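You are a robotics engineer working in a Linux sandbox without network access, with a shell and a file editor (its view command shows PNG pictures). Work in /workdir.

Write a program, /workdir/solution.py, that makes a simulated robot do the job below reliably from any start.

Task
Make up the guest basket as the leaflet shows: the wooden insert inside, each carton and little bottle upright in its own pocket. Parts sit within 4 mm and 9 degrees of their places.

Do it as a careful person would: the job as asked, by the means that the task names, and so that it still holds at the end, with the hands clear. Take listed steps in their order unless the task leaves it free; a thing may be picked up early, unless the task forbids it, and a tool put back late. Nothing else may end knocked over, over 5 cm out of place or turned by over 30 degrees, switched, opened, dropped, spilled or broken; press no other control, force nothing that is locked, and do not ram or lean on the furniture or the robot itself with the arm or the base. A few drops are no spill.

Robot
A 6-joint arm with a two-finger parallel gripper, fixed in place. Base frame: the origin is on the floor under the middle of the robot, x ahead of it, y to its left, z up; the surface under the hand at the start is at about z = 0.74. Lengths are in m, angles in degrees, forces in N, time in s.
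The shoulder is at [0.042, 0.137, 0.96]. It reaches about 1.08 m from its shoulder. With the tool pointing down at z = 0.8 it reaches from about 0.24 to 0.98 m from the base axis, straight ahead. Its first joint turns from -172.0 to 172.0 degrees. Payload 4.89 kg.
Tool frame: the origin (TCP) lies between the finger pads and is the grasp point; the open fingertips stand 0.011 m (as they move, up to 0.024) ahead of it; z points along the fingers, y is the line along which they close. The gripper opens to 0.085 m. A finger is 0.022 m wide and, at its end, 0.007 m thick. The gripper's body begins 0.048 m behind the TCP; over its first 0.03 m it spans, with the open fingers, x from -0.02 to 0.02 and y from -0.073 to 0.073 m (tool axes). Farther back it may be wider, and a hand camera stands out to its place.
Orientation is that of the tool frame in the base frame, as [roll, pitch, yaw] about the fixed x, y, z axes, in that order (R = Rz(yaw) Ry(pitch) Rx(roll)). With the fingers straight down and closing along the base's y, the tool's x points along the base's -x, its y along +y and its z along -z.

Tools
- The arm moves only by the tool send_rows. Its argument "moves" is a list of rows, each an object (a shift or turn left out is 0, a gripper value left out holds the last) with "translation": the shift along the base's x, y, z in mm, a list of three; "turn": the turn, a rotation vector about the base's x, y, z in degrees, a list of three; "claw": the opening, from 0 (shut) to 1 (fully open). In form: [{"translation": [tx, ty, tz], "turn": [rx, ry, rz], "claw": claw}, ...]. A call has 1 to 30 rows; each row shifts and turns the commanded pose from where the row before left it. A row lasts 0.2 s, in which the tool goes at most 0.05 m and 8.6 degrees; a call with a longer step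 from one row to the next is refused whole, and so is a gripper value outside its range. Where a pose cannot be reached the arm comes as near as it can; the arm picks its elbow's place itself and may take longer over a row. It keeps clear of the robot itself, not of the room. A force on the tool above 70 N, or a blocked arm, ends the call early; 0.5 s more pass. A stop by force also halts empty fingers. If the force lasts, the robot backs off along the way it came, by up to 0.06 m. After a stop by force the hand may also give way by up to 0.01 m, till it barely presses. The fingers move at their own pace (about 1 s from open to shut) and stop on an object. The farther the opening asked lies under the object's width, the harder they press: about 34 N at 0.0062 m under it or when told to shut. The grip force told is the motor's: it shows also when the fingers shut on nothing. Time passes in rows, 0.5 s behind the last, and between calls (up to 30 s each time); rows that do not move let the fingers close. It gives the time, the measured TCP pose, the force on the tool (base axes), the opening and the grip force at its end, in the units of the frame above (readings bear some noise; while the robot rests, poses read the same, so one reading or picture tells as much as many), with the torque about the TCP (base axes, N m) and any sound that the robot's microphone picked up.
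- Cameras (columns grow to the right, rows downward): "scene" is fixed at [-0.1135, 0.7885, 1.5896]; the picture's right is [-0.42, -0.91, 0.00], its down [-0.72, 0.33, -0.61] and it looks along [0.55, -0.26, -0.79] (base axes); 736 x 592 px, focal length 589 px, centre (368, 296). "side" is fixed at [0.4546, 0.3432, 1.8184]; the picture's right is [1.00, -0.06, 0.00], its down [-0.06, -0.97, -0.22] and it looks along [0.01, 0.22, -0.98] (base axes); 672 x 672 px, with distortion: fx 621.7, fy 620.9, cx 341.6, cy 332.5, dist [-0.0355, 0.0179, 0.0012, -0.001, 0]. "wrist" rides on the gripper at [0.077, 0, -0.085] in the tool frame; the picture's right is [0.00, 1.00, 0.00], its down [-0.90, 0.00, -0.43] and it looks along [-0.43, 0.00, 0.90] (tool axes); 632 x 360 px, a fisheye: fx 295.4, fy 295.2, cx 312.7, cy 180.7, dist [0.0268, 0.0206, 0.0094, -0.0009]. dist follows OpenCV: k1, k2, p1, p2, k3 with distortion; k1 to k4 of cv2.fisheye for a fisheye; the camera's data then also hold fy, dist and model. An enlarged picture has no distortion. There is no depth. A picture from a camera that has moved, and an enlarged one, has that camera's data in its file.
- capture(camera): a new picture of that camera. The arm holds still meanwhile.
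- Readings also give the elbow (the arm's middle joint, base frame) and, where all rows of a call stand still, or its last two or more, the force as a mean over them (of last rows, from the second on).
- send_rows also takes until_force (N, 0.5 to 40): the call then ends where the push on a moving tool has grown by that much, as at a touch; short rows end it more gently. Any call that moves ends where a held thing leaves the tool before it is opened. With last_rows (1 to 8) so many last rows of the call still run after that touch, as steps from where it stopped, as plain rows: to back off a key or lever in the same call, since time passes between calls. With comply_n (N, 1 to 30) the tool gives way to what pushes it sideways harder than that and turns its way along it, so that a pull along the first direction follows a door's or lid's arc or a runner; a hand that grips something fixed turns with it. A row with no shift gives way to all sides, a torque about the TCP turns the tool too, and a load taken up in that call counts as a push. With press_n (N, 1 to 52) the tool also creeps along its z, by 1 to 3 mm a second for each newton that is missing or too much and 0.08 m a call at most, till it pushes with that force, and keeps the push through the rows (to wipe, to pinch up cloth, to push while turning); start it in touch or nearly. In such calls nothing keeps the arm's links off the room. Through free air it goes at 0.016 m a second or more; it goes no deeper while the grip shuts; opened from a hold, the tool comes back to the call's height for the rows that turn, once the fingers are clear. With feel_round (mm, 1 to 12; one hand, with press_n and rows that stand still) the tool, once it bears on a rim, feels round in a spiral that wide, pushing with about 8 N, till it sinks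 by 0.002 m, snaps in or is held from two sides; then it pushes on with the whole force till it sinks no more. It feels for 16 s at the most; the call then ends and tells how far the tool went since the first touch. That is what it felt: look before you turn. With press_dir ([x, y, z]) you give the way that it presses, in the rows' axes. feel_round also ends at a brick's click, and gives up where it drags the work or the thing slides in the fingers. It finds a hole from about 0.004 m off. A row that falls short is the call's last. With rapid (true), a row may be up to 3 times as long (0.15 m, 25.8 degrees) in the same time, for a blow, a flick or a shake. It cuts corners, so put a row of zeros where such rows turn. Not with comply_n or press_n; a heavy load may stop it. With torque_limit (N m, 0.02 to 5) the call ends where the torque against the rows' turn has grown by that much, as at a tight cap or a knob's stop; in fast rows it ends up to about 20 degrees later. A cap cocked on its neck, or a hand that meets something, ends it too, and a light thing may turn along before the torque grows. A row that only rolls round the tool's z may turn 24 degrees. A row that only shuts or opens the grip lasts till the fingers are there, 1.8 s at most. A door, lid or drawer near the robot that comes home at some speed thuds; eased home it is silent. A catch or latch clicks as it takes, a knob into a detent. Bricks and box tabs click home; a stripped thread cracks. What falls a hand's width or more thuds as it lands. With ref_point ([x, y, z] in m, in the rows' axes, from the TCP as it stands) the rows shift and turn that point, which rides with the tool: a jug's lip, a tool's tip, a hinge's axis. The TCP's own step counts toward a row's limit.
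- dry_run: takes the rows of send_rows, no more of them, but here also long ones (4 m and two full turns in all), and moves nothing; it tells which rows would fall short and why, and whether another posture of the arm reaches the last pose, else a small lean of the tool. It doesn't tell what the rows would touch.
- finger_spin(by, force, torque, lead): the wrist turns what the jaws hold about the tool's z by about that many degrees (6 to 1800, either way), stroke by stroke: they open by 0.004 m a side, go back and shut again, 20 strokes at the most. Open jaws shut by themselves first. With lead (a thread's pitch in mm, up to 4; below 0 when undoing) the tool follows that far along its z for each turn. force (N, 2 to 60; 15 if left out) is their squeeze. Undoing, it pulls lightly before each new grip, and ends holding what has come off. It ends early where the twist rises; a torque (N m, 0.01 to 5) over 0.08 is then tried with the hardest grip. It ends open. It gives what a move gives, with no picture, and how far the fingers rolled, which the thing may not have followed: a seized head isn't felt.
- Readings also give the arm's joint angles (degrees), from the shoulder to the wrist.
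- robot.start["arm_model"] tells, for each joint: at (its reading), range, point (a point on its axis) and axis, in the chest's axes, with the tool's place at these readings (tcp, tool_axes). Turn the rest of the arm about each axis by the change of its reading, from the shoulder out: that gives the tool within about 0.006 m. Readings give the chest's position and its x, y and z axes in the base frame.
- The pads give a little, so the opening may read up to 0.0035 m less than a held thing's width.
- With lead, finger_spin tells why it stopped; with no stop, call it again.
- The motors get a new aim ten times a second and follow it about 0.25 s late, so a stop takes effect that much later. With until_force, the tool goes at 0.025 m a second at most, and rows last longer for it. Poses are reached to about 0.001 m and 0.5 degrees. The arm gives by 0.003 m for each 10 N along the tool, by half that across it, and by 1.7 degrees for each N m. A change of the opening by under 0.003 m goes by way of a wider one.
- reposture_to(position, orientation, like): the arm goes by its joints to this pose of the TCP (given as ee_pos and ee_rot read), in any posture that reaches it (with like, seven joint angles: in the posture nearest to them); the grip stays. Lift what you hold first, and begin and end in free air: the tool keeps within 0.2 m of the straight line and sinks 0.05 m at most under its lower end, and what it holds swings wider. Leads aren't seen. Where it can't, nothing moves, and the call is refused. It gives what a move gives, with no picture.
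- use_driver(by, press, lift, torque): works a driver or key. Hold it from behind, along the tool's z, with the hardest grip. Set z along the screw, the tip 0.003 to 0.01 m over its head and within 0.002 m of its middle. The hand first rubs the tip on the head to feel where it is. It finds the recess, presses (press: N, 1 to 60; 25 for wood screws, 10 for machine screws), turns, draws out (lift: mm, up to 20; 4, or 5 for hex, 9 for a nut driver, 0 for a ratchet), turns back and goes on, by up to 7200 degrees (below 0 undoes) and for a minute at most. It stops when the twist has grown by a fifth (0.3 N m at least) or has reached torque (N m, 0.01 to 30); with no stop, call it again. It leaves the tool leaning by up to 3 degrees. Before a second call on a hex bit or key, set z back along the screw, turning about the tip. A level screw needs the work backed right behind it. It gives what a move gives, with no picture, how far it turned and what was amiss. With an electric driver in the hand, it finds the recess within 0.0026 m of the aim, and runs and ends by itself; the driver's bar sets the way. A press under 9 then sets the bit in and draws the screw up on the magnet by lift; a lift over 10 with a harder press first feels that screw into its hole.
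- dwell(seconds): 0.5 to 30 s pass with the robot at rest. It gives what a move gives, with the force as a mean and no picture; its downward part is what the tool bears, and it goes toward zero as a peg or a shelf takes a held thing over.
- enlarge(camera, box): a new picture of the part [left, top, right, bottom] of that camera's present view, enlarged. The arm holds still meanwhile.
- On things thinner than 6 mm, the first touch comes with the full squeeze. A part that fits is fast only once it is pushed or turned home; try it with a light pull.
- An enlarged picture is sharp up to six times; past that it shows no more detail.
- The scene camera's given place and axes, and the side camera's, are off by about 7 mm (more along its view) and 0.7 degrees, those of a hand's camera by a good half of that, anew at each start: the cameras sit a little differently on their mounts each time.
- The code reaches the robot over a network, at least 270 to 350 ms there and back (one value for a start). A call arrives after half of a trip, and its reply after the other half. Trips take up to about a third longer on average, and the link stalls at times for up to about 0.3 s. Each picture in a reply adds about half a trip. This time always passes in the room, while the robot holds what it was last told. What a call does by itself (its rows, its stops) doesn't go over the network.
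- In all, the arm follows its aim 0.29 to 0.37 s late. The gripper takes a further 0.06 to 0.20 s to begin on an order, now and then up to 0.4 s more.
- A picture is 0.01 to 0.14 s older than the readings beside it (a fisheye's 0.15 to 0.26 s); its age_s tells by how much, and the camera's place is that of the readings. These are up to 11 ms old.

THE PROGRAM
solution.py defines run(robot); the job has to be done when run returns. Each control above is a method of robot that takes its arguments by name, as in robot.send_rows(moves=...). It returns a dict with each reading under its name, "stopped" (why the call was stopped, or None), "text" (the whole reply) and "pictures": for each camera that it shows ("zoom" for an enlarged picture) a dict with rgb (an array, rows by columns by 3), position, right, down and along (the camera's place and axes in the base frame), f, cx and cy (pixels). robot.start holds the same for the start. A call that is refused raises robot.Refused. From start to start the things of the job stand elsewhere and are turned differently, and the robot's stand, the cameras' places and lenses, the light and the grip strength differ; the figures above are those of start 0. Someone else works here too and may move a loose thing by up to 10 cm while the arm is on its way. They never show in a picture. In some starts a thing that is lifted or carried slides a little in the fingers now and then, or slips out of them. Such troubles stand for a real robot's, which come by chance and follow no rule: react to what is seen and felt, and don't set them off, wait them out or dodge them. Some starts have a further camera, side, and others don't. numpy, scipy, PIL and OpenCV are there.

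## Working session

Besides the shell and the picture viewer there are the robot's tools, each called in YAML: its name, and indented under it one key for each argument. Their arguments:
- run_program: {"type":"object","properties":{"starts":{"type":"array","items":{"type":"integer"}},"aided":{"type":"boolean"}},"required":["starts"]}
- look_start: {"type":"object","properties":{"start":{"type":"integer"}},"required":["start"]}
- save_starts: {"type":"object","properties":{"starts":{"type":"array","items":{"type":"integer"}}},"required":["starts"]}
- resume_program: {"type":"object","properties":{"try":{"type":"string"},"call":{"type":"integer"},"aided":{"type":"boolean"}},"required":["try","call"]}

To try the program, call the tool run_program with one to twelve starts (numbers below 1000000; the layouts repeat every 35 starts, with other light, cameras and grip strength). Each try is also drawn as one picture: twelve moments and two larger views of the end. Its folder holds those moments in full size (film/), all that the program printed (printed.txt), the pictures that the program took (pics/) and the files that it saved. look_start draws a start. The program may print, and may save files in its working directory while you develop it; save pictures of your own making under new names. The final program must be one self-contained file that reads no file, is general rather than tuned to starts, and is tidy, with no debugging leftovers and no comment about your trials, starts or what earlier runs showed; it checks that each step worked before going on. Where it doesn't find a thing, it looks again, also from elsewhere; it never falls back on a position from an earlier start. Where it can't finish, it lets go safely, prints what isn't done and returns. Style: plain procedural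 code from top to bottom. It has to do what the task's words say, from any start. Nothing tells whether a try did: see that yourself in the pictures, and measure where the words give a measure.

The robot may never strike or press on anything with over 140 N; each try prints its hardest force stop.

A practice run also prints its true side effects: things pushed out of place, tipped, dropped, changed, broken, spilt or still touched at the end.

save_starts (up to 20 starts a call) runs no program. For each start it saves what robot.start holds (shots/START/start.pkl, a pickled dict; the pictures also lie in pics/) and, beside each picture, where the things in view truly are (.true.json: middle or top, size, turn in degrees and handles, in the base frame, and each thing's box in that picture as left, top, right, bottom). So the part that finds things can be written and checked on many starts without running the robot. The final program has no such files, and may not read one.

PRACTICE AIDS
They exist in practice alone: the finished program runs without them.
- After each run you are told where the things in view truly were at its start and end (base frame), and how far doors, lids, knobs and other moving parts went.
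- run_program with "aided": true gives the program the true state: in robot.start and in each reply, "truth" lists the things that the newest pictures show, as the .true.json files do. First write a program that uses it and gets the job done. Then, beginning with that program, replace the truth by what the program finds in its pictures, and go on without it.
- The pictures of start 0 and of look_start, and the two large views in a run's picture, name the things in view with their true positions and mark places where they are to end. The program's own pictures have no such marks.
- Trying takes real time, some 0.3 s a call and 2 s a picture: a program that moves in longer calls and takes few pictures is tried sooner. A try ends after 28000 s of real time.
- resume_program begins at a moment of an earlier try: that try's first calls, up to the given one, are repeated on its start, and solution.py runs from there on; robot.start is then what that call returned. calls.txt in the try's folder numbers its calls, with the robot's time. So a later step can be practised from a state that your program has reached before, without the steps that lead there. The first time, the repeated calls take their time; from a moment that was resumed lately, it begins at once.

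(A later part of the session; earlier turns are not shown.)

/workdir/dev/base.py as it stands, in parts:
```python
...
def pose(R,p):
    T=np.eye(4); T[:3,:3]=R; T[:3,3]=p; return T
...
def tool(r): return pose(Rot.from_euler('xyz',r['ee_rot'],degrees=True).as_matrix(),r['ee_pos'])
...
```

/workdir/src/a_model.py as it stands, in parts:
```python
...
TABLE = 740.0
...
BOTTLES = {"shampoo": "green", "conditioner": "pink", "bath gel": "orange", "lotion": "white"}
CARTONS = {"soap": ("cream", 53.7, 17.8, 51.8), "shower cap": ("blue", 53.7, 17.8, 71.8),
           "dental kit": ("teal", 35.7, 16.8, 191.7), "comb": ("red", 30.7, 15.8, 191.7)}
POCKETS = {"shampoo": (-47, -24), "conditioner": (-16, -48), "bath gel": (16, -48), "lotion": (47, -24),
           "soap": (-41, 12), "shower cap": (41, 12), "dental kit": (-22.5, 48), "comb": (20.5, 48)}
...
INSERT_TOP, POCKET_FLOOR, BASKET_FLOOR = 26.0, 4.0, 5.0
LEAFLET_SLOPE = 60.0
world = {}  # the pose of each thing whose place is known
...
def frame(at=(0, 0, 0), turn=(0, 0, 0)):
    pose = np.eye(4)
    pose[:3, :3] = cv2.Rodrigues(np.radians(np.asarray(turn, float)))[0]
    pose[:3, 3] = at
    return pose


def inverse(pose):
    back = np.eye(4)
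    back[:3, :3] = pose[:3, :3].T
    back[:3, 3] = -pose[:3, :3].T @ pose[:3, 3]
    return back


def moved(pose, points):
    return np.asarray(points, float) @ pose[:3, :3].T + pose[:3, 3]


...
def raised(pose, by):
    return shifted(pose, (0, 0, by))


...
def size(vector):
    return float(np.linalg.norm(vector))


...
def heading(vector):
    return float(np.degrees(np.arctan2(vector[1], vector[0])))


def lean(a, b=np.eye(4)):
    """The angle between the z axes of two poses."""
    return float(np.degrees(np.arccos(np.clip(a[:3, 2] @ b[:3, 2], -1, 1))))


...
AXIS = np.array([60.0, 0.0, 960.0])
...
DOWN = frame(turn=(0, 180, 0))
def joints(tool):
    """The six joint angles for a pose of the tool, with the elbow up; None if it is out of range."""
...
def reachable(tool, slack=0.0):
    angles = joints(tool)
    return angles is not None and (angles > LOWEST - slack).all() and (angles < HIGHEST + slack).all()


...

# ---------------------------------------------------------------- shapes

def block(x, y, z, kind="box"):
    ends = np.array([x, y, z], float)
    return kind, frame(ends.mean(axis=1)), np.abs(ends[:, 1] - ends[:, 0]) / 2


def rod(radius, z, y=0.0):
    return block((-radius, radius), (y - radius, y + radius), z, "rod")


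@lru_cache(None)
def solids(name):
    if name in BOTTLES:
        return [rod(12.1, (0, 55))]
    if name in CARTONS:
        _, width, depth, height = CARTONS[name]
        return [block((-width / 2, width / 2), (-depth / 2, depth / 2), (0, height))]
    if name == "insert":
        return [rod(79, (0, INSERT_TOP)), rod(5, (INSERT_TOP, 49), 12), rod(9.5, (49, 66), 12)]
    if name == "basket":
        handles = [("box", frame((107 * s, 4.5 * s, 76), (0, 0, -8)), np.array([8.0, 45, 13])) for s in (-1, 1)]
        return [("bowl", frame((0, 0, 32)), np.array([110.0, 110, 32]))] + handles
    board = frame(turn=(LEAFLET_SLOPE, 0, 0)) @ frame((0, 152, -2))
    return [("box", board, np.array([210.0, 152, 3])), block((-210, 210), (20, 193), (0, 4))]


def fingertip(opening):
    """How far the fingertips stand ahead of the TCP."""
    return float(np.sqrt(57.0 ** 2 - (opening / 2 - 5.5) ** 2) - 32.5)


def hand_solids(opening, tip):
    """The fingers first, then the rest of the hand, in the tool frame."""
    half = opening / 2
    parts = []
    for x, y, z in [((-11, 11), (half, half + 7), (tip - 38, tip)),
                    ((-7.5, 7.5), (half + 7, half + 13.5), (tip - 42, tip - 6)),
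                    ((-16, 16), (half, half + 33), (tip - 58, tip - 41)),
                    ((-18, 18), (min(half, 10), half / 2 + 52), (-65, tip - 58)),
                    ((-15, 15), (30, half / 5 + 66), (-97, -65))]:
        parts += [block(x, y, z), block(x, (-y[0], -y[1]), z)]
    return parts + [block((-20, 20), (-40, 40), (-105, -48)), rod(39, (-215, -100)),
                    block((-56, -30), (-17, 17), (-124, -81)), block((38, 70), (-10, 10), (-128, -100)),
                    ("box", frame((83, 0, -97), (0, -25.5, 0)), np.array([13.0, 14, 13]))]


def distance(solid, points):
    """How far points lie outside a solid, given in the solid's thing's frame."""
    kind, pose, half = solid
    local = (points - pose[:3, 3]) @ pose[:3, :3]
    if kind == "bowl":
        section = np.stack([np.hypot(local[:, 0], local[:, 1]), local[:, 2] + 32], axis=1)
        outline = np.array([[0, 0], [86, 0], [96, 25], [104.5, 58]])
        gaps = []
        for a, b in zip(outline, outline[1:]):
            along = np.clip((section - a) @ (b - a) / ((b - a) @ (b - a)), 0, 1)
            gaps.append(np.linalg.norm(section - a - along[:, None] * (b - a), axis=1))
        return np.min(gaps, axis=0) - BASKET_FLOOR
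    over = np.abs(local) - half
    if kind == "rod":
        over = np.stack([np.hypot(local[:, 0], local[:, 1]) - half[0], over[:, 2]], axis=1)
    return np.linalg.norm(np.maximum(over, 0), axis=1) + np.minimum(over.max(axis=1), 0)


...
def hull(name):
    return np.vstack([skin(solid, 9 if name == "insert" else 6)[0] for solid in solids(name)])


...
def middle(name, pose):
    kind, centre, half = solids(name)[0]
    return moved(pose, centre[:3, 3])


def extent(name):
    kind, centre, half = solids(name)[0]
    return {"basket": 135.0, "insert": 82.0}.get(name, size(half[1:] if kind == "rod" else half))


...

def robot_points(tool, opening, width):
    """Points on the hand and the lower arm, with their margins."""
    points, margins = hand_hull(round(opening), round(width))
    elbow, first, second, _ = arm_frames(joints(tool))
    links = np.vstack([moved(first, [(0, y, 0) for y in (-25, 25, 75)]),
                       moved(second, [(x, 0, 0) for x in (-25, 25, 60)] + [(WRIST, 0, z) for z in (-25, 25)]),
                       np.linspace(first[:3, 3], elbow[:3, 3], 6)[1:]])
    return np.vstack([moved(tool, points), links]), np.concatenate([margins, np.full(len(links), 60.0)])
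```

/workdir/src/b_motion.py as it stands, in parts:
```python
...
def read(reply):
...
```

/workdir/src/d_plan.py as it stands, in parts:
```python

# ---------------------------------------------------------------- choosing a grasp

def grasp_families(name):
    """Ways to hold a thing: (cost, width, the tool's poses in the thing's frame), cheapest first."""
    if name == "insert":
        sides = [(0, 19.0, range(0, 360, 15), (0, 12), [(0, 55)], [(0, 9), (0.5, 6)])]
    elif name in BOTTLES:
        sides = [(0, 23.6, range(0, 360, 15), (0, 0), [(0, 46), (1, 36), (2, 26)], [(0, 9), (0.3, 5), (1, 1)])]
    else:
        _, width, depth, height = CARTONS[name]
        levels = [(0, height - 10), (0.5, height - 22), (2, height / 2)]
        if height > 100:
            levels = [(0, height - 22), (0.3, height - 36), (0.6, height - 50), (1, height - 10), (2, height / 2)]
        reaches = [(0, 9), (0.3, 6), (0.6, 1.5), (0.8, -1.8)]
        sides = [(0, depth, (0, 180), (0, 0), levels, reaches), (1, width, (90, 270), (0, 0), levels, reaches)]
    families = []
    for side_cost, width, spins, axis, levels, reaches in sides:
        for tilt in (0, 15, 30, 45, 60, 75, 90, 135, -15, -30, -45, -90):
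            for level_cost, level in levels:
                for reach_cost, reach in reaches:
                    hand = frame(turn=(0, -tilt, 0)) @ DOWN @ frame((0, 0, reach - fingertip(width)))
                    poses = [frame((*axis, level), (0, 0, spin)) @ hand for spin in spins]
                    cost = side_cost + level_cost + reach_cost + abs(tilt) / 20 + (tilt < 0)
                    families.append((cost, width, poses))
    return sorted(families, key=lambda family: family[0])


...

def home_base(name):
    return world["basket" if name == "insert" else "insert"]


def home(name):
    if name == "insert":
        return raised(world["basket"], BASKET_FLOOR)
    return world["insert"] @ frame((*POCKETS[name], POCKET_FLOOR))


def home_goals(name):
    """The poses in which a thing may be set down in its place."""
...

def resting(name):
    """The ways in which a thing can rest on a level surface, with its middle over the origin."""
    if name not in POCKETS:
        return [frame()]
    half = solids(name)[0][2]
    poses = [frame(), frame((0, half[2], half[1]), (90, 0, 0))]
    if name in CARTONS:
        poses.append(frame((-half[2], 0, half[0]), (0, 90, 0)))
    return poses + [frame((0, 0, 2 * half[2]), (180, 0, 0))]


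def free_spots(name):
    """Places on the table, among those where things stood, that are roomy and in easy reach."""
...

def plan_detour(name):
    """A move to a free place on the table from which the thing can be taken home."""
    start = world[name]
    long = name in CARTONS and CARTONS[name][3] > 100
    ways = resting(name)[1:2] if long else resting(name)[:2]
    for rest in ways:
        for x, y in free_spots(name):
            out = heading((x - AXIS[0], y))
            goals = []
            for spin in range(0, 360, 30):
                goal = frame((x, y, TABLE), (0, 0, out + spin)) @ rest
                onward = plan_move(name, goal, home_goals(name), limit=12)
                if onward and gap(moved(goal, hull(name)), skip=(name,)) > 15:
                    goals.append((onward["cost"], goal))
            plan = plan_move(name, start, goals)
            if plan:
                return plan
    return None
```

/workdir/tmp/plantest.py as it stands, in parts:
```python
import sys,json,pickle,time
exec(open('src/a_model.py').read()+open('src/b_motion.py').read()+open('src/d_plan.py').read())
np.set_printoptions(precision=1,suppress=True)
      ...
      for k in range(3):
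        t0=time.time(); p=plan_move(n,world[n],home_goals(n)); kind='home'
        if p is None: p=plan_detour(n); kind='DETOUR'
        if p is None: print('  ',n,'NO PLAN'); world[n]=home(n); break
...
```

```bash
cd /workdir; python3 - <<'E'
import re
s=open('src/a_model.py').read()
old=s[s.index("@lru_cache(None)\ndef solids"):s.index("def fingertip")]
new='''@lru_cache(None)
def solids(name):
    """The room that a thing takes up, with what lies under its overhangs."""
    if name in BOTTLES:
        return [rod(12.1, (0, 55))]
    if name in CARTONS:
        _, width, depth, height = CARTONS[name]
        return [block((-width / 2, width / 2), (-depth / 2, depth / 2), (0, height))]
    if name == "insert":
        return [rod(79, (0, INSERT_TOP)), rod(9.5, (INSERT_TOP, 66), 12)]
    if name == "basket":
        handles = [("box", frame((107 * s, 4.5 * s, 44.5), (0, 0, -8)), np.array([8.0, 45, 44.5])) for s in (-1, 1)]
        return [("bowl", frame((0, 0, 32)), np.array([110.0, 110, 32]))] + handles
    board = frame(turn=(LEAFLET_SLOPE, 0, 0)) @ frame((0, 152, -2))
    stand = [block((-210, 210), (y, 193), (0, y * 1.7)) for y in (40, 80, 120)]
    return [("box", board, np.array([210.0, 152, 3]))] + stand


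'''
s=s.replace(old,new)
s=s.replace("[[0, 0], [86, 0], [96, 25], [104.5, 58]]","[[0, 0], [86, 0], [96, 25], [104.5, 58], [104.5, 0]]")
old=s[s.index("def extent"):s.index("def robot_points")]
new='''@lru_cache(None)
def extent(name):
    """The radius of a ball round a thing's middle that holds it."""
    kind, centre, half = solids(name)[0]
    return {"basket": 135.0, "insert": 82.0, "leaflet": 290.0}.get(name, size(half[1:] if kind == "rod" else half))


def gap_to(name, pose, points, margins=0.0):
    """The least distance of points, less their margins, to a thing; 20 if it is more."""
    away = points - middle(name, pose)
    near = np.einsum("ij,ij->i", away, away) < (extent(name) + 20 + margins) ** 2
    if not near.any():
        return 20.0
    local = moved(inverse(pose), points[near])
    margins = np.broadcast_to(margins, len(points))[near]
    return min([20.0] + [float((distance(solid, local) - margins).min()) for solid in solids(name)])


def gap(points, margins=0.0, skip=()):
    return min([20.0] + [gap_to(name, pose, points, margins) for name, pose in world.items() if name not in skip])


'''
s=s.replace(old,new)
open('src/a_model.py','w').write(s)

s=open('src/d_plan.py').read()
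old=s[s.index("def grasp_families"):s.index("def home_base")]
new='''@lru_cache(None)
def grasps(name):
    """Ways to hold a thing: (cost, width, the tool's pose in the thing's frame), cheapest first."""
    if name == "insert":
        sides = [(0, 19.0, frame((0, 12, 0), (0, 0, spin))) for spin in range(0, 360, 15)]
        levels, reaches = [(0, 55)], [(0, 9), (0.5, 6)]
    elif name in BOTTLES:
        sides = [(0, 23.6, frame())]
        levels, reaches = [(0, 46), (1, 36), (2, 26)], [(0, 9), (0.3, 5), (1, 1)]
    else:
        _, width, depth, height = CARTONS[name]
        offsets = (0,) if is_long(name) else (0, -7, 7, -14, 14)
        sides = [(abs(x) / 20, depth, frame((x, 0, 0))) for x in offsets] + [(1, width, frame(turn=(0, 0, 90)))]
        levels = [(0, height - 10), (0.5, height - 22), (2, height / 2)]
        if is_long(name):
            levels = [(0, height - 22), (0.3, height - 36), (0.6, height - 50), (1, height - 10), (2, height / 2)]
        reaches = [(0, 9), (0.3, 6), (0.6, 1.5), (0.8, -1.8)]
    found = []
    for side_cost, width, side in sides:
        for tilt in (0, 15, 30, 45, 60, 75, 90, 135, -15, -30, -45, -90):
            for level_cost, level in levels:
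                for reach_cost, reach in reaches:
                    grasp = side @ frame((0, 0, level), (0, -tilt, 0)) @ DOWN @ frame((0, 0, reach - fingertip(width)))
                    found.append((side_cost + level_cost + reach_cost + abs(tilt) / 20 + (tilt < 0), width, grasp))
    return sorted(found, key=lambda way: way[0])


@lru_cache(None)
def symmetries(name):
    period = 360 if name == "insert" else 15 if name in BOTTLES else 180
    return [frame(turn=(0, 0, spin)) for spin in range(0, 360, period)]


def hand_fit(name, pose, tool, width, plays):
    """How well the hand goes down to a thing at this pose: (cost, opening, the wrist's roll), or None."""
    if tool[2, 2] > -0.45 or not reachable(tool) or not reachable(raised(tool, 110)):
        return None
    angles = joints(tool)
    strain = abs(angles[5]) / 150 + max(0, 35 - angles[2]) / 20 + max(0, abs(angles[4] - 90) - 45) / 15
    for rank, play in enumerate(plays):
        points, margins = robot_points(tool, width + play, width)
        if (points[:, 2] - margins).min() < TABLE + 1.2 or gap_to(name, pose, points, margins) < 1.0:
            return None
        room = gap(points, margins, skip=(name,))
        if room > 1.0:
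            return strain + rank + max(0, 9 - room) / 3, width + play, angles[5]
    return None


def hand_fits(name, pose, index, plays, known):
    """The fits of one grasp to a thing at this pose, over the thing's symmetries."""
    key = (pose.tobytes(), index, plays)
    if key not in known:
        _, width, grasp = grasps(name)[index]
        fits = [(hand_fit(name, pose, pose @ spin @ grasp, width, plays), spin) for spin in symmetries(name)]
        known[key] = [(*fit, spin) for fit, spin in fits if fit]
    return known[key]


def plan_move(name, start, goals, known, limit=np.inf):
    """The best grasp that takes a thing from its start to one of the goals, given as (cost, pose)."""
    best = None
    for index, (grasp_cost, width, grasp) in enumerate(grasps(name)):
        for goal_cost, goal in goals:
            if grasp_cost + goal_cost >= limit or not hand_fits(name, start, index, PICK_PLAYS, known):
                continue
            for place_cost, release, end_roll, end_spin in hand_fits(name, goal, index, PLACE_PLAYS, known):
                for pick_cost, opening, roll, spin in hand_fits(name, start, index, PICK_PLAYS, known):
                    cost = grasp_cost + goal_cost + pick_cost + place_cost + abs(roll - end_roll) / 300
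                    if cost < limit:
                        limit = cost
                        best = {"grasp": spin @ grasp, "goal": goal @ end_spin @ inverse(spin), "width": width,
                                "opening": opening, "release": release, "cost": cost}
    return best


'''
s=s.replace(old,new)
old=s[s.index("    if name in BOTTLES:\n        return [(0, pose @"):s.index("def resting")]
new='''    goals = [(0, pose)]
    if is_long(name):
        # Leant outward within its pocket's play, a long carton leaves room for a finger beside its neighbour.
        outward = np.sign(POCKETS[name][0])
        goals.append((1.5, pose @ frame((0, 0, 11), (0, 3.5 * outward, 0)) @ frame((0, 0, -10))))
    return goals


'''
s=s.replace(old,new)
old=s[s.index("def plan_detour"):]
new='''def plan_detour(name, known):
    """A move to a free place on the table from which the thing can be taken home."""
    for rest in resting(name)[1:2] if is_long(name) else resting(name)[:2]:
        for x, y in free_spots(name):
            goals = []
            for spin in (0,) if name in BOTTLES and lean(rest) < 1 else range(0, 360, 30):
                goal = frame((x, y, TABLE), (0, 0, heading((x - AXIS[0], y)) + spin)) @ rest
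                onward = plan_move(name, goal, home_goals(name), known, limit=12)
                if onward and gap(moved(goal, hull(name)), skip=(name,)) > 15:
                    goals.append((onward["cost"], goal))
            plan = plan_move(name, world[name], goals, known)
            if plan:
                return plan
    return None
'''
s=s.replace(old,new)
s=s.replace("# ---------------------------------------------------------------- choosing a grasp\n\n","# ---------------------------------------------------------------- choosing a grasp\n\nPICK_PLAYS, PLACE_PLAYS = (13, 7), (8, 3.5)  # how much wider than a thing the fingers may stand\n\n\n")
open('src/d_plan.py','w').write(s)
s=open('src/a_model.py').read()
s=s.replace('''# ---------------------------------------------------------------- shapes

''','''# ---------------------------------------------------------------- shapes

def is_long(name):
    return name in CARTONS and CARTONS[name][3] > 100


''')
open('src/a_model.py','w').write(s)
s=open('tmp/plantest.py').read()
s=s.replace("p=plan_move(n,world[n],home_goals(n))","known={}; p=plan_move(n,world[n],home_goals(n),known)").replace("plan_detour(n)","plan_detour(n,known)")
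open('tmp/plantest.py','w').write(s)
E
export OMP_NUM_THREADS=1 OPENBLAS_NUM_THREADS=1; timeout 200 python3 -u tmp/plantest.py 0 1 21 5
```

```text
[ 15.    9.2 124.  145.7  80.1  22.8] 1.1368683772161603e-13
start 0
   insert home cost 2.8 w 19 open 32 rel 27 tilt 0 tip [ 0. 12. 46.] q7 -123.0 8.0 lean 0.0 0.2s
   shampoo home cost 0.1 w 24 open 37 rel 32 tilt 0 tip [ 0. -0. 37.] q7 4.0 4.0 lean 0.0 0.1s
   conditioner home cost 0.2 w 24 open 37 rel 32 tilt 0 tip [ 0. -0. 37.] q7 1.0 17.0 lean 0.0 0.1s
   bath gel home cost 0.0 w 24 open 37 rel 32 tilt 0 tip [-0.  0. 37.] q7 -0.0 2.0 lean 0.0 0.1s
   lotion home cost 0.4 w 24 open 37 rel 32 tilt 0 tip [-0.  0. 37.] q7 -10.0 -11.0 lean 0.0 0.1s
   soap home cost 4.9 w 18 open 31 rel 26 tilt 15 tip [15.6  0.  36. ] q7 54.0 9.0 lean 0.0 1.6s
   shower cap home cost 1.3 w 18 open 31 rel 26 tilt 0 tip [ 0.  -0.  63.6] q7 49.0 7.0 lean 0.0 0.1s
   dental kit home cost 7.1 w 36 open 49 rel 44 tilt 60 tip [  0.    1.3 154.9] q7 -72.0 -115.0 lean 0.0 0.1s
   comb home cost 11.0 w 31 open 44 rel 39 tilt 60 tip [ -0.   -1.6 170.6] q7 -59.0 -113.0 lean 3.5 0.1s
start 1
   insert home cost 0.4 w 19 open 32 rel 27 tilt 0 tip [-0. 12. 46.] q7 3.0 -33.0 lean 0.0 0.0s
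   shampoo home cost 0.5 w 24 open 37 rel 32 tilt 0 tip [ 0.  0. 37.] q7 1.0 -44.0 lean 0.0 0.1s
   conditioner home cost 0.3 w 24 open 37 rel 32 tilt 0 tip [ 0. -0. 37.] q7 -9.0 -32.0 lean 0.0 0.1s
   bath gel home cost 0.7 w 24 open 37 rel 32 tilt 0 tip [-0. -0. 37.] q7 -3.0 70.0 lean 0.0 0.1s
   lotion home cost 0.5 w 24 open 37 rel 32 tilt 0 tip [-0.  0. 37.] q7 -1.0 53.0 lean 0.0 0.1s
   soap home cost 3.6 w 18 open 31 rel 26 tilt 0 tip [-14.    0.   32.8] q7 -52.0 -91.0 lean 0.0 2.0s
   shower cap home cost 1.9 w 18 open 31 rel 26 tilt 0 tip [-0.   0.  63.6] q7 -55.0 -96.0 lean 0.0 0.4s
   dental kit home cost 5.0 w 36 open 49 rel 44 tilt 45 tip [ -0.   -1.3 171. ] q7 -92.0 -1.0 lean 0.0 0.0s
   comb DETOUR cost 15.9 w 31 open 44 rel 39 tilt 90 tip [  0.    6.  169.7] q7 -98.0 74.0 lean 90.0 1.1s
   comb home cost 8.4 w 31 open 44 rel 39 tilt 45 tip [ -0.   -1.3 171. ] q7 52.0 -3.0 lean 3.5 0.1s
start 21
   insert home cost 3.6 w 19 open 32 rel 27 tilt 30 tip [ 0.  16.5 47.2] q7 23.0 -77.0 lean 0.0 0.1s
   shampoo home cost 0.1 w 24 open 37 rel 32 tilt 0 tip [-0.  0. 37.] q7 8.0 4.0 lean 0.0 0.1s
   conditioner home cost 1.1 w 24 open 37 rel 32 tilt 15 tip [-2.   1.2 37.3] q7 4.0 33.0 lean 0.0 0.1s
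   bath gel home cost 0.0 w 24 open 37 rel 32 tilt 0 tip [ 0. -0. 37.] q7 -4.0 1.0 lean 0.0 0.1s
   lotion home cost 0.0 w 24 open 37 rel 32 tilt 0 tip [-0.  0. 37.] q7 1.0 2.0 lean 0.0 0.1s
   soap home cost 4.2 w 18 open 31 rel 26 tilt 0 tip [14.  -0.  32.8] q7 9.0 -159.0 lean 0.0 1.4s
   shower cap DETOUR cost 4.2 w 18 open 31 rel 26 tilt 45 tip [ 6.4  0.  55.4] q7 8.0 -9.0 lean 0.0 1.3s
   shower cap home cost 1.1 w 18 open 31 rel 26 tilt 0 tip [-0.   0.  63.6] q7 -10.0 19.0 lean 0.0 0.1s
   dental kit home cost 5.1 w 36 open 49 rel 44 tilt 45 tip [ -0.   -1.3 171. ] q7 -72.0 -77.0 lean 0.0 0.0s
   comb home cost 9.6 w 31 open 44 rel 39 tilt 45 tip [ -0.   -1.3 171. ] q7 -147.0 -78.0 lean 3.5 0.1s
start 5
   insert home cost 3.3 w 19 open 32 rel 27 tilt 30 tip [ 4.5 12.  47.2] q7 -25.0 112.0 lean 0.0 0.1s
   shampoo home cost 0.3 w 24 open 37 rel 32 tilt 0 tip [-0. -0. 37.] q7 -12.0 -31.0 lean 0.0 0.1s
   conditioner home cost 0.2 w 24 open 37 rel 32 tilt 0 tip [ 0. -0. 37.] q7 0.0 -17.0 lean 0.0 0.1s
   bath gel home cost 0.7 w 24 open 37 rel 32 tilt 0 tip [ 0. -0. 37.] q7 2.0 -65.0 lean 0.0 0.1s
   lotion home cost 0.7 w 24 open 37 rel 32 tilt 0 tip [-0. -0. 37.] q7 1.0 68.0 lean 0.0 0.1s
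   soap home cost 3.4 w 18 open 31 rel 26 tilt 0 tip [-14.    0.   32.8] q7 8.0 -78.0 lean 0.0 1.4s
   shower cap home cost 3.1 w 18 open 31 rel 26 tilt 15 tip [ 7.5 -0.  63.5] q7 -77.0 -88.0 lean 0.0 0.7s
   dental kit home cost 5.2 w 36 open 49 rel 44 tilt 45 tip [ -0.   -1.3 171. ] q7 -109.0 11.0 lean 0.0 0.0s
   comb home cost 10.4 w 31 open 44 rel 39 tilt 60 tip [ -0.   -1.6 156.6] q7 -106.0 8.0 lean 3.5 0.1s
```

```bash
cd /workdir; export OMP_NUM_THREADS=1 OPENBLAS_NUM_THREADS=1; (timeout 400 python3 -u tmp/plantest.py $(seq 0 17) > tmp/p1.txt &  timeout 400 python3 -u tmp/plantest.py $(seq 18 34) > tmp/p2.txt; wait); cat tmp/p1.txt tmp/p2.txt | grep -E "start|DETOUR|NO PLAN|comb|dental|insert" | cut -c1-130
```

```text
start 0
   insert home cost 2.8 w 19 open 32 rel 27 tilt 0 tip [ 0. 12. 46.] q7 -123.0 8.0 lean 0.0 0.2s
   dental kit home cost 7.1 w 36 open 49 rel 44 tilt 60 tip [  0.    1.3 154.9] q7 -72.0 -115.0 lean 0.0 0.1s
   comb home cost 11.0 w 31 open 44 rel 39 tilt 60 tip [ -0.   -1.6 170.6] q7 -59.0 -113.0 lean 3.5 0.1s
start 1
   insert home cost 0.4 w 19 open 32 rel 27 tilt 0 tip [-0. 12. 46.] q7 3.0 -33.0 lean 0.0 0.0s
   dental kit home cost 5.0 w 36 open 49 rel 44 tilt 45 tip [ -0.   -1.3 171. ] q7 -92.0 -1.0 lean 0.0 0.0s
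   comb DETOUR cost 15.9 w 31 open 44 rel 39 tilt 90 tip [  0.    6.  169.7] q7 -98.0 74.0 lean 90.0 1.0s
   comb home cost 8.4 w 31 open 44 rel 39 tilt 45 tip [ -0.   -1.3 171. ] q7 52.0 -3.0 lean 3.5 0.1s
start 2
   insert home cost 0.1 w 19 open 32 rel 27 tilt 0 tip [ 0. 12. 46.] q7 3.0 -7.0 lean 0.0 0.0s
   dental kit home cost 5.4 w 36 open 49 rel 44 tilt 45 tip [ -0.   -1.3 143. ] q7 -73.0 -5.0 lean 0.0 0.0s
   comb home cost 10.1 w 31 open 44 rel 39 tilt 60 tip [ -0.   -1.6 170.6] q7 -106.0 -3.0 lean 3.5 0.1s
start 3
   insert home cost 0.5 w 19 open 32 rel 27 tilt 0 tip [ 0. 12. 46.] q7 -4.0 36.0 lean 0.0 0.0s
   dental kit home cost 5.4 w 36 open 49 rel 44 tilt 45 tip [ -0.   -1.3 171. ] q7 -126.0 -21.0 lean 0.0 0.0s
   comb home cost 10.9 w 31 open 44 rel 39 tilt 60 tip [ -0.   -1.6 156.6] q7 -114.0 -17.0 lean 3.5 0.1s
start 4
   insert home cost 2.4 w 19 open 32 rel 27 tilt 15 tip [ 1.6 10.4 46.3] q7 -14.0 145.0 lean 0.0 0.1s
   dental kit home cost 6.2 w 36 open 49 rel 44 tilt 60 tip [  0.    1.3 154.9] q7 -129.0 5.0 lean 0.0 0.1s
   comb home cost 9.5 w 31 open 44 rel 39 tilt 60 tip [ -0.   -1.6 170.6] q7 -82.0 4.0 lean 3.5 0.1s
start 5
   insert home cost 3.3 w 19 open 32 rel 27 tilt 30 tip [ 4.5 12.  47.2] q7 -25.0 112.0 lean 0.0 0.1s
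   dental kit home cost 5.2 w 36 open 49 rel 44 tilt 45 tip [ -0.   -1.3 171. ] q7 -109.0 11.0 lean 0.0 0.0s
   comb home cost 10.4 w 31 open 44 rel 39 tilt 60 tip [ -0.   -1.6 156.6] q7 -106.0 8.0 lean 3.5 0.1s
start 6
   insert home cost 0.1 w 19 open 32 rel 27 tilt 0 tip [ 0. 12. 46.] q7 5.0 -4.0 lean 0.0 0.0s
   dental kit home cost 6.3 w 36 open 49 rel 44 tilt 60 tip [  0.    1.3 140.9] q7 -100.0 -2.0 lean 0.0 0.1s
   comb DETOUR cost 15.4 w 31 open 44 rel 39 tilt 90 tip [  0.    6.  169.7] q7 -99.0 44.0 lean 90.0 1.1s
   comb home cost 8.1 w 31 open 44 rel 39 tilt 45 tip [ -0.   -1.3 171. ] q7 26.0 -5.0 lean 3.5 0.1s
start 7
   insert home cost 0.2 w 19 open 32 rel 27 tilt 0 tip [ 0. 12. 46.] q7 6.0 -11.0 lean 0.0 0.0s
   dental kit home cost 5.5 w 36 open 49 rel 44 tilt 45 tip [ -0.   -1.3 171. ] q7 -147.0 -8.0 lean 0.0 0.0s
   comb home cost 12.0 w 31 open 44 rel 34 tilt 60 tip [ -0.   -1.6 142.6] q7 -86.0 -7.0 lean 3.5 0.1s
start 8
   insert home cost 0.3 w 19 open 32 rel 27 tilt 0 tip [ 0. 12. 46.] q7 2.0 -22.0 lean 0.0 0.0s
   dental kit home cost 5.3 w 36 open 49 rel 44 tilt 45 tip [ -0.   -1.3 157. ] q7 -84.0 -19.0 lean 0.0 0.0s
   comb home cost 11.2 w 31 open 44 rel 34 tilt 60 tip [ -0.   -1.6 142.6] q7 -120.0 -16.0 lean 3.5 0.1s
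start 9
   insert home cost 0.1 w 19 open 32 rel 27 tilt 0 tip [ 0. 12. 46.] q7 -2.0 -6.0 lean 0.0 0.0s
   dental kit home cost 5.1 w 36 open 49 rel 44 tilt 45 tip [ -0.   -1.3 171. ] q7 -106.0 -4.0 lean 0.0 0.0s
   comb home cost 11.2 w 31 open 44 rel 34 tilt 60 tip [ -0.   -1.6 142.6] q7 -121.0 -4.0 lean 3.5 0.1s
start 10
   insert home cost 2.1 w 19 open 32 rel 27 tilt 0 tip [ 0. 12. 46.] q7 29.0 -1.0 lean 0.0 0.1s
   dental kit home cost 8.6 w 36 open 49 rel 44 tilt 60 tip [ -0.   -1.6 142.6] q7 -104.0 -130.0 lean 0.0 0.1s
   comb home cost 10.8 w 31 open 44 rel 39 tilt 60 tip [ -0.   -1.6 170.6] q7 -123.0 -125.0 lean 3.5 0.2s
start 11
   insert home cost 2.7 w 19 open 32 rel 27 tilt 0 tip [ 0. 12. 46.] q7 88.0 -13.0 lean 0.0 0.2s
   dental kit home cost 7.0 w 36 open 49 rel 44 tilt 60 tip [  0.    1.3 154.9] q7 -63.0 -129.0 lean 0.0 0.1s
   comb home cost 9.4 w 31 open 44 rel 39 tilt 45 tip [ -0.   -1.3 171. ] q7 -118.0 -111.0 lean 3.5 0.2s
start 12
   insert home cost 2.6 w 19 open 32 rel 27 tilt 0 tip [-0. 12. 46.] q7 -7.0 64.0 lean 0.0 0.1s
   dental kit home cost 6.9 w 36 open 49 rel 44 tilt 60 tip [  0.    1.3 154.9] q7 -106.0 -138.0 lean 0.0 0.1s
   comb home cost 13.1 w 31 open 44 rel 34 tilt 60 tip [ -0.   -1.6 142.6] q7 -111.0 -143.0 lean 3.5 0.1s
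start 13
   insert home cost 1.1 w 19 open 32 rel 27 tilt 0 tip [-0. 12. 46.] q7 93.0 -13.0 lean 0.0 0.1s
   dental kit home cost 5.4 w 36 open 49 rel 44 tilt 60 tip [  0.    1.3 168.9] q7 -77.0 3.0 lean 0.0 0.0s
   comb home cost 9.4 w 31 open 44 rel 39 tilt 60 tip [ -0.   -1.6 170.6] q7 -73.0 2.0 lean 3.5 0.1s
start 14
   insert home cost 2.5 w 19 open 32 rel 27 tilt 0 tip [-0. 12. 46.] q7 -7.0 38.0 lean 0.0 0.1s
   dental kit home cost 6.9 w 36 open 49 rel 44 tilt 60 tip [  0.    1.3 154.9] q7 -88.0 -137.0 lean 0.0 0.1s
   comb DETOUR cost 16.5 w 31 open 44 rel 39 tilt 90 tip [  0.    6.  169.7] q7 -136.0 43.0 lean 90.0 1.3s
   comb home cost 8.9 w 31 open 44 rel 39 tilt 45 tip [ -0.   -1.3 171. ] q7 26.0 100.0 lean 3.5 0.2s
start 15
   insert home cost 2.8 w 19 open 32 rel 27 tilt 0 tip [ 0. 12. 46.] q7 -0.0 80.0 lean 0.0 0.2s
   dental kit home cost 5.7 w 36 open 49 rel 44 tilt 45 tip [ -0.   -1.3 171. ] q7 34.0 56.0 lean 0.0 0.1s
   comb DETOUR cost 16.1 w 31 open 44 rel 39 tilt 75 tip [  0.    1.4 169.3] q7 -111.0 70.0 lean 90.0 1.0s
   comb home cost 9.0 w 31 open 44 rel 39 tilt 45 tip [ -0.   -1.3 171. ] q7 53.0 94.0 lean 3.5 0.2s
start 16
   insert home cost 3.1 w 19 open 32 rel 27 tilt 15 tip [ 2.  13.2 46.3] q7 -2.0 -37.0 lean 0.0 0.0s
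   dental kit home cost 5.8 w 36 open 49 rel 44 tilt 45 tip [ -0.   -1.3 171. ] q7 -138.0 -113.0 lean 0.0 0.1s
   comb home cost 11.8 w 31 open 44 rel 39 tilt 60 tip [ -0.   -1.6 156.6] q7 -98.0 -122.0 lean 3.5 0.1s
start 17
   insert home cost 0.7 w 19 open 32 rel 27 tilt 0 tip [ 0. 12. 46.] q7 -44.0 22.0 lean 0.0 0.1s
   dental kit home cost 5.5 w 36 open 49 rel 44 tilt 45 tip [ -0.   -1.3 171. ] q7 -141.0 -5.0 lean 0.0 0.0s
   comb DETOUR cost 15.5 w 31 open 44 rel 39 tilt 90 tip [  0.    6.  169.7] q7 -109.0 43.0 lean 90.0 1.1s
   comb home cost 8.2 w 31 open 44 rel 39 tilt 45 tip [ -0.   -1.3 171. ] q7 26.0 -7.0 lean 3.5 0.1s
start 18
   insert home cost 1.7 w 19 open 32 rel 27 tilt 30 tip [-1.2 16.3 47.2] q7 3.0 -15.0 lean 0.0 0.0s
   dental kit home cost 6.2 w 36 open 49 rel 44 tilt 60 tip [  0.    1.3 140.9] q7 -97.0 1.0 lean 0.0 0.1s
   comb DETOUR cost 15.9 w 31 open 44 rel 39 tilt 90 tip [  0.    6.  169.7] q7 -103.0 75.0 lean 90.0 1.0s
   comb home cost 8.4 w 31 open 44 rel 39 tilt 45 tip [ -0.   -1.3 171. ] q7 53.0 0.0 lean 3.5 0.1s
start 19
   insert home cost 1.7 w 19 open 32 rel 27 tilt 0 tip [ 0. 12. 46.] q7 -5.0 5.0 lean 0.0 0.1s
   soap DETOUR cost 4.0 w 18 open 31 rel 26 tilt 15 tip [ 2.3  0.  33.1] q7 5.0 -10.0 lean 0.0 4.1s
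   dental kit home cost 7.2 w 36 open 49 rel 44 tilt 60 tip [  0.    1.3 154.9] q7 -96.0 -117.0 lean 0.0 0.1s
   comb home cost 9.1 w 31 open 44 rel 39 tilt 45 tip [ -0.   -1.3 171. ] q7 -66.0 -103.0 lean 3.5 0.2s
start 20
   insert home cost 1.6 w 19 open 32 rel 27 tilt 0 tip [ 0. 12. 46.] q7 -54.0 100.0 lean 0.0 0.2s
   dental kit home cost 7.8 w 36 open 49 rel 44 tilt 60 tip [ 0.   1.3 95.1] q7 -107.0 9.0 lean 0.0 0.1s
   comb home cost 8.8 w 31 open 44 rel 39 tilt 45 tip [ -0.   -1.3 171. ] q7 -85.0 8.0 lean 3.5 0.1s
start 21
   insert home cost 3.6 w 19 open 32 rel 27 tilt 30 tip [ 0.  16.5 47.2] q7 23.0 -77.0 lean 0.0 0.1s
   shower cap DETOUR cost 4.2 w 18 open 31 rel 26 tilt 45 tip [ 6.4  0.  55.4] q7 8.0 -9.0 lean 0.0 1.3s
   dental kit home cost 5.1 w 36 open 49 rel 44 tilt 45 tip [ -0.   -1.3 171. ] q7 -72.0 -77.0 lean 0.0 0.0s
   comb home cost 9.6 w 31 open 44 rel 39 tilt 45 tip [ -0.   -1.3 171. ] q7 -147.0 -78.0 lean 3.5 0.1s
start 22
   insert home cost 0.2 w 19 open 32 rel 27 tilt 0 tip [ 0. 12. 46.] q7 14.0 -1.0 lean 0.0 0.1s
   dental kit home cost 4.6 w 36 open 49 rel 44 tilt 45 tip [ -0.   -1.3 171. ] q7 -54.0 1.0 lean 0.0 0.0s
   comb home cost 9.3 w 31 open 44 rel 39 tilt 45 tip [ -0.   -1.3 171. ] q7 -143.0 -2.0 lean 3.5 0.1s
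start 23
   insert home cost 1.8 w 19 open 32 rel 27 tilt 0 tip [ 0. 12. 46.] q7 -162.0 16.0 lean 0.0 0.3s
   dental kit home cost 5.0 w 36 open 49 rel 44 tilt 45 tip [ -0.   -1.3 171. ] q7 -97.0 2.0 lean 0.0 0.0s
   comb DETOUR cost 15.1 w 31 open 44 rel 39 tilt 75 tip [  0.    1.4 155.3] q7 -92.0 40.0 lean 90.0 1.1s
   comb home cost 8.1 w 31 open 44 rel 39 tilt 45 tip [ -0.   -1.3 171. ] q7 26.0 -0.0 lean 3.5 0.1s
start 24
   insert home cost 2.1 w 19 open 32 rel 27 tilt 15 tip [-2.3 11.4 46.3] q7 11.0 -121.0 lean 0.0 0.1s
   dental kit home cost 5.1 w 36 open 49 rel 44 tilt 45 tip [ -0.   -1.3 171. ] q7 -102.0 -8.0 lean 0.0 0.0s
   comb DETOUR cost 15.3 w 31 open 44 rel 39 tilt 90 tip [  0.    6.  169.7] q7 -86.0 44.0 lean 90.0 1.2s
   comb home cost 8.2 w 31 open 44 rel 39 tilt 45 tip [ -0.   -1.3 171. ] q7 26.0 -10.0 lean 3.5 0.1s
start 25
   insert home cost 1.5 w 19 open 32 rel 27 tilt 0 tip [ 0. 12. 46.] q7 -51.0 92.0 lean 0.0 0.2s
   dental kit home cost 5.5 w 36 open 49 rel 44 tilt 60 tip [  0.    1.3 168.9] q7 -90.0 3.0 lean 0.0 0.0s
   comb DETOUR cost 15.5 w 31 open 44 rel 39 tilt 90 tip [  0.    6.  169.7] q7 -113.0 44.0 lean 90.0 1.2s
   comb home cost 8.1 w 31 open 44 rel 39 tilt 45 tip [ -0.   -1.3 171. ] q7 27.0 1.0 lean 3.5 0.1s
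start 26
   insert home cost 2.4 w 19 open 32 rel 27 tilt 0 tip [-0. 12. 46.] q7 -20.0 30.0 lean 0.0 0.1s
   dental kit home cost 6.6 w 36 open 49 rel 44 tilt 60 tip [  0.    1.3 168.9] q7 -110.0 -148.0 lean 0.0 0.1s
   comb home cost 9.4 w 31 open 44 rel 39 tilt 45 tip [ -0.   -1.3 171. ] q7 -65.0 94.0 lean 3.5 0.2s
start 27
   insert home cost 3.9 w 19 open 32 rel 27 tilt 15 tip [-2.  10.8 46.3] q7 2.0 -23.0 lean 0.0 0.1s
   dental kit home cost 6.9 w 36 open 49 rel 44 tilt 60 tip [  0.    1.3 168.9] q7 -83.0 -114.0 lean 0.0 0.1s
   comb DETOUR cost 16.0 w 31 open 44 rel 39 tilt 75 tip [  0.    1.4 169.3] q7 -111.0 -60.0 lean 90.0 1.1s
   comb home cost 9.3 w 31 open 44 rel 39 tilt 45 tip [ -0.   -1.3 171. ] q7 -44.0 -105.0 lean 3.5 0.2s
start 28
   insert home cost 0.2 w 19 open 32 rel 27 tilt 0 tip [ 0. 12. 46.] q7 21.0 -2.0 lean 0.0 0.1s
   dental kit home cost 5.1 w 36 open 49 rel 44 tilt 45 tip [ -0.   -1.3 171. ] q7 -102.0 -14.0 lean 0.0 0.0s
   comb DETOUR cost 16.2 w 31 open 44 rel 39 tilt 90 tip [  0.    6.  169.7] q7 -117.0 74.0 lean 90.0 1.1s
   comb home cost 8.5 w 31 open 44 rel 39 tilt 45 tip [ -0.   -1.3 171. ] q7 52.0 -17.0 lean 3.5 0.1s
start 29
   insert home cost 0.1 w 19 open 32 rel 27 tilt 0 tip [ 0. 12. 46.] q7 4.0 -3.0 lean 0.0 0.1s
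   dental kit home cost 5.4 w 36 open 49 rel 44 tilt 45 tip [ -0.   -1.3 157. ] q7 -100.0 -1.0 lean 0.0 0.0s
   comb DETOUR cost 15.1 w 31 open 44 rel 39 tilt 75 tip [  0.    1.4 155.3] q7 -96.0 40.0 lean 90.0 1.1s
   comb home cost 8.1 w 31 open 44 rel 39 tilt 45 tip [ -0.   -1.3 171. ] q7 26.0 -3.0 lean 3.5 0.1s
start 30
   insert home cost 0.2 w 19 open 32 rel 27 tilt 0 tip [ 0. 12. 46.] q7 9.0 -8.0 lean 0.0 0.0s
   dental kit home cost 5.4 w 36 open 49 rel 44 tilt 45 tip [ -0.   -1.3 157. ] q7 -103.0 -6.0 lean 0.0 0.0s
   comb home cost 10.2 w 31 open 44 rel 39 tilt 60 tip [ -0.   -1.6 170.6] q7 -140.0 -5.0 lean 3.5 0.1s
start 31
   insert home cost 0.3 w 19 open 32 rel 27 tilt 0 tip [ 0. 12. 46.] q7 5.0 -13.0 lean 0.0 0.0s
   dental kit home cost 5.6 w 36 open 49 rel 44 tilt 45 tip [ -0.   -1.3 171. ] q7 -148.0 -25.0 lean 0.0 0.0s
   comb DETOUR cost 16.6 w 31 open 44 rel 39 tilt 90 tip [  0.    6.  169.7] q7 -142.0 74.0 lean 90.0 1.1s
   comb home cost 8.6 w 31 open 44 rel 39 tilt 45 tip [ -0.   -1.3 171. ] q7 51.0 -28.0 lean 3.5 0.1s
start 32
   insert home cost 1.6 w 19 open 32 rel 27 tilt 0 tip [ 0. 12. 46.] q7 -35.0 121.0 lean 0.0 0.2s
   dental kit home cost 5.0 w 36 open 49 rel 44 tilt 45 tip [ -0.   -1.3 171. ] q7 -88.0 2.0 lean 0.0 0.0s
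   comb DETOUR cost 15.9 w 31 open 44 rel 39 tilt 90 tip [  0.    6.  169.7] q7 -102.0 74.0 lean 90.0 1.0s
   comb home cost 8.4 w 31 open 44 rel 39 tilt 45 tip [ -0.   -1.3 171. ] q7 51.0 0.0 lean 3.5 0.1s
start 33
   insert home cost 2.9 w 19 open 32 rel 27 tilt 30 tip [-3.9  9.7 47.2] q7 -4.0 -142.0 lean 0.0 0.1s
   soap DETOUR cost 5.5 w 54 open 67 rel 62 tilt 15 tip [-0.  -2.3 33.1] q7 -11.0 -11.0 lean 0.0 7.3s
   dental kit home cost 5.5 w 36 open 49 rel 44 tilt 60 tip [  0.    1.3 168.9] q7 -89.0 -7.0 lean 0.0 0.0s
   comb home cost 11.8 w 31 open 44 rel 34 tilt 60 tip [ -0.   -1.6 142.6] q7 -137.0 -7.0 lean 3.5 0.1s
start 34
   insert home cost 1.7 w 19 open 32 rel 27 tilt 0 tip [ 0. 12. 46.] q7 -45.0 128.0 lean 0.0 0.2s
   dental kit home cost 5.3 w 36 open 49 rel 44 tilt 45 tip [ -0.   -1.3 171. ] q7 -120.0 -4.0 lean 0.0 0.0s
   comb home cost 11.1 w 31 open 44 rel 34 tilt 60 tip [ -0.   -1.6 142.6] q7 -114.0 -4.0 lean 3.5 0.1s
```

```bash
cd /workdir; cat tmp/tile.py; ls runs/009_start0; python3 tmp/tile.py tmp/a.jpg 4 0.62 runs/009_start0/{i0,i1,i6,k0,k4,b0,b1,s0,s1,d0,l0,l1}.png
```

```text
import sys, cv2, numpy as np
out=sys.argv[1]; cols=int(sys.argv[2]); sc=float(sys.argv[3])
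ims=[cv2.imread(f) for f in sys.argv[4:]]
ims=[cv2.resize(i,None,fx=sc,fy=sc,interpolation=cv2.INTER_AREA if sc<1 else cv2.INTER_CUBIC) for i in ims]
h=max(i.shape[0] for i in ims); w=max(i.shape[1] for i in ims)
rows=(len(ims)+cols-1)//cols
M=np.zeros((rows*h,cols*w,3),np.uint8)
for k,i in enumerate(ims):
    cv2.putText(i,sys.argv[4+k].split('/')[-1][:14],(3,14),0,0.5,(0,255,255),1)
    M[k//cols*h:k//cols*h+i.shape[0],k%cols*w:k%cols*w+i.shape[1]]=i
cv2.imwrite(out,M)
b0.pkl
b0.png
b1.pkl
b1.png
b2.pkl
b2.png
calls.txt
d0.pkl
d0.png
d1.pkl
d1.png
film
film.png
i0.pkl
i0.png
i1.pkl
i1.png
i2.pkl
i2.png
i3.pkl
i3.png
i4.pkl
i4.png
i5.pkl
i5.png
i6.pkl
i6.png
i7.pkl
i7.png
k0.pkl
k0.png
k1.pkl
k1.png
k2.pkl
k2.png
k3.pkl
k3.png
k4.pkl
k4.png
l0.pkl
l0.png
l1.pkl
l1.png
pics
printed.txt
s0.pkl
s0.png
s1.pkl
s1.png
solution.py
```

View /workdir/tmp/a.jpg

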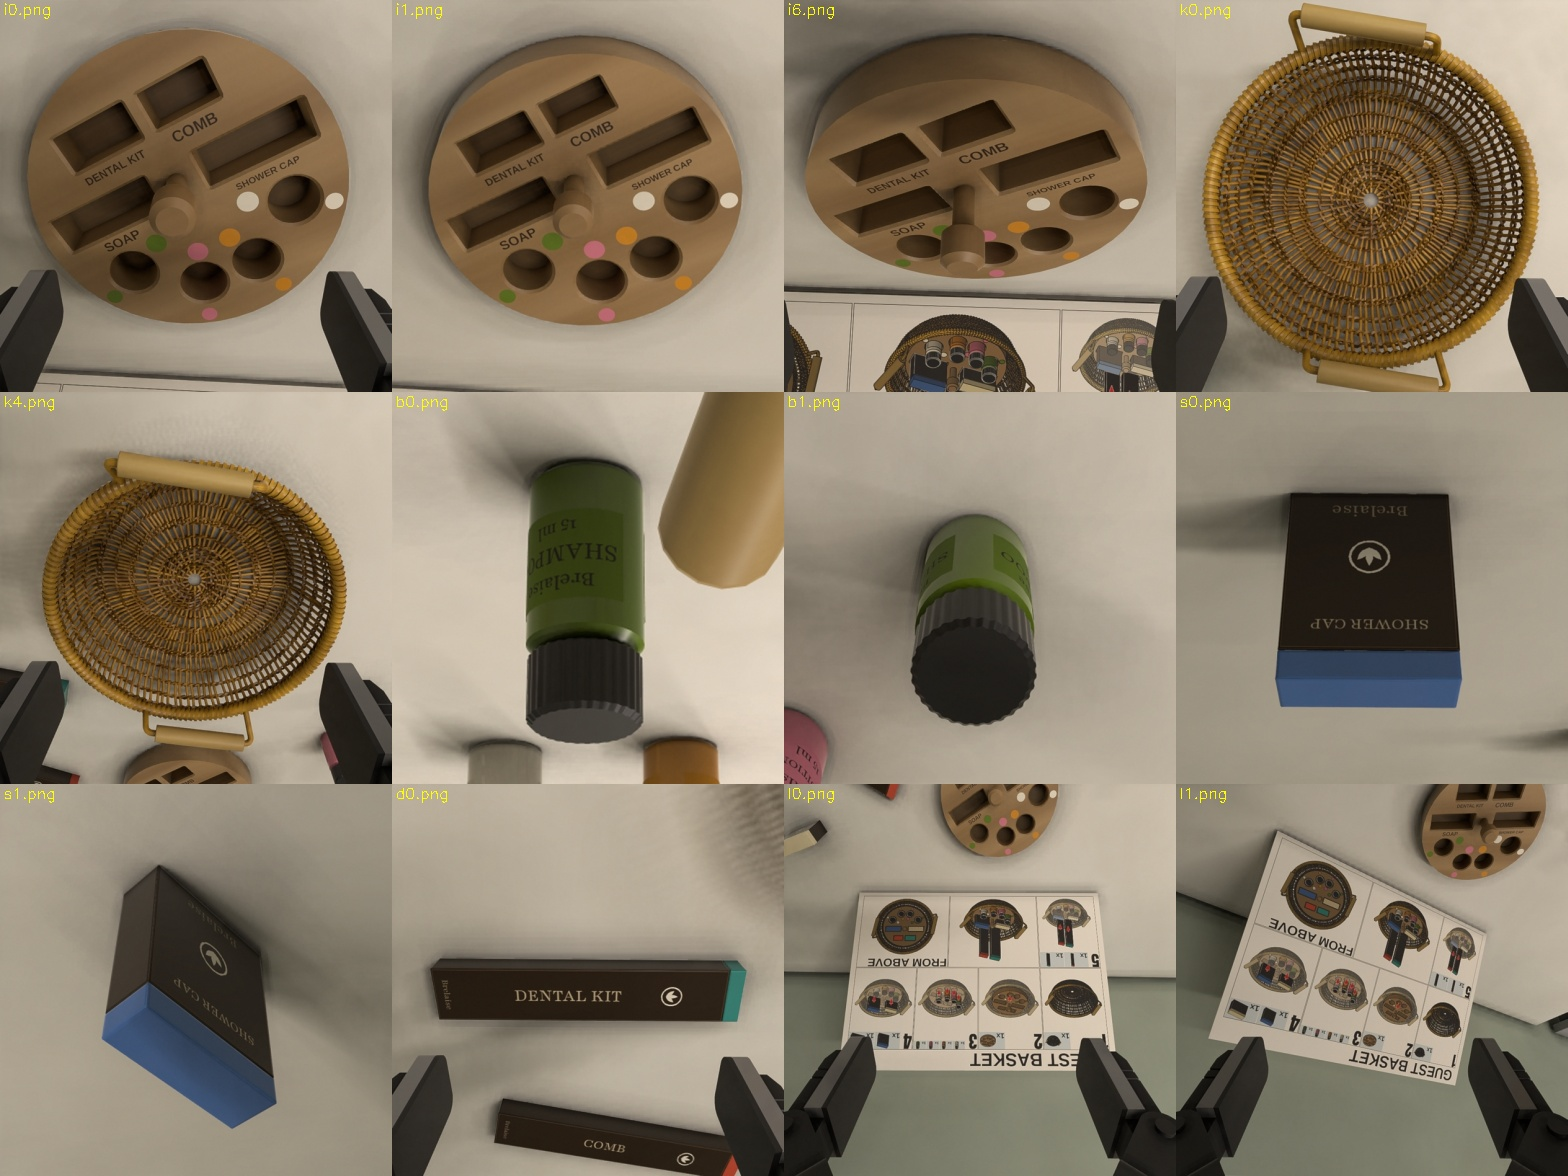

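```bash
cd /workdir; python3 tmp/tile.py tmp/a.jpg 6 0.4 $(for i in $(seq 0 34); do echo shots/$i/pics/000_scene.png; done); ls shots/0 shots/0/pics
```

```text
shots/0:
pics
start.pkl

shots/0/pics:
000_scene.json
000_scene.png
000_scene.true.json
000_side.json
000_side.png
000_side.true.json
000_wrist.json
000_wrist.png
000_wrist.true.json
```

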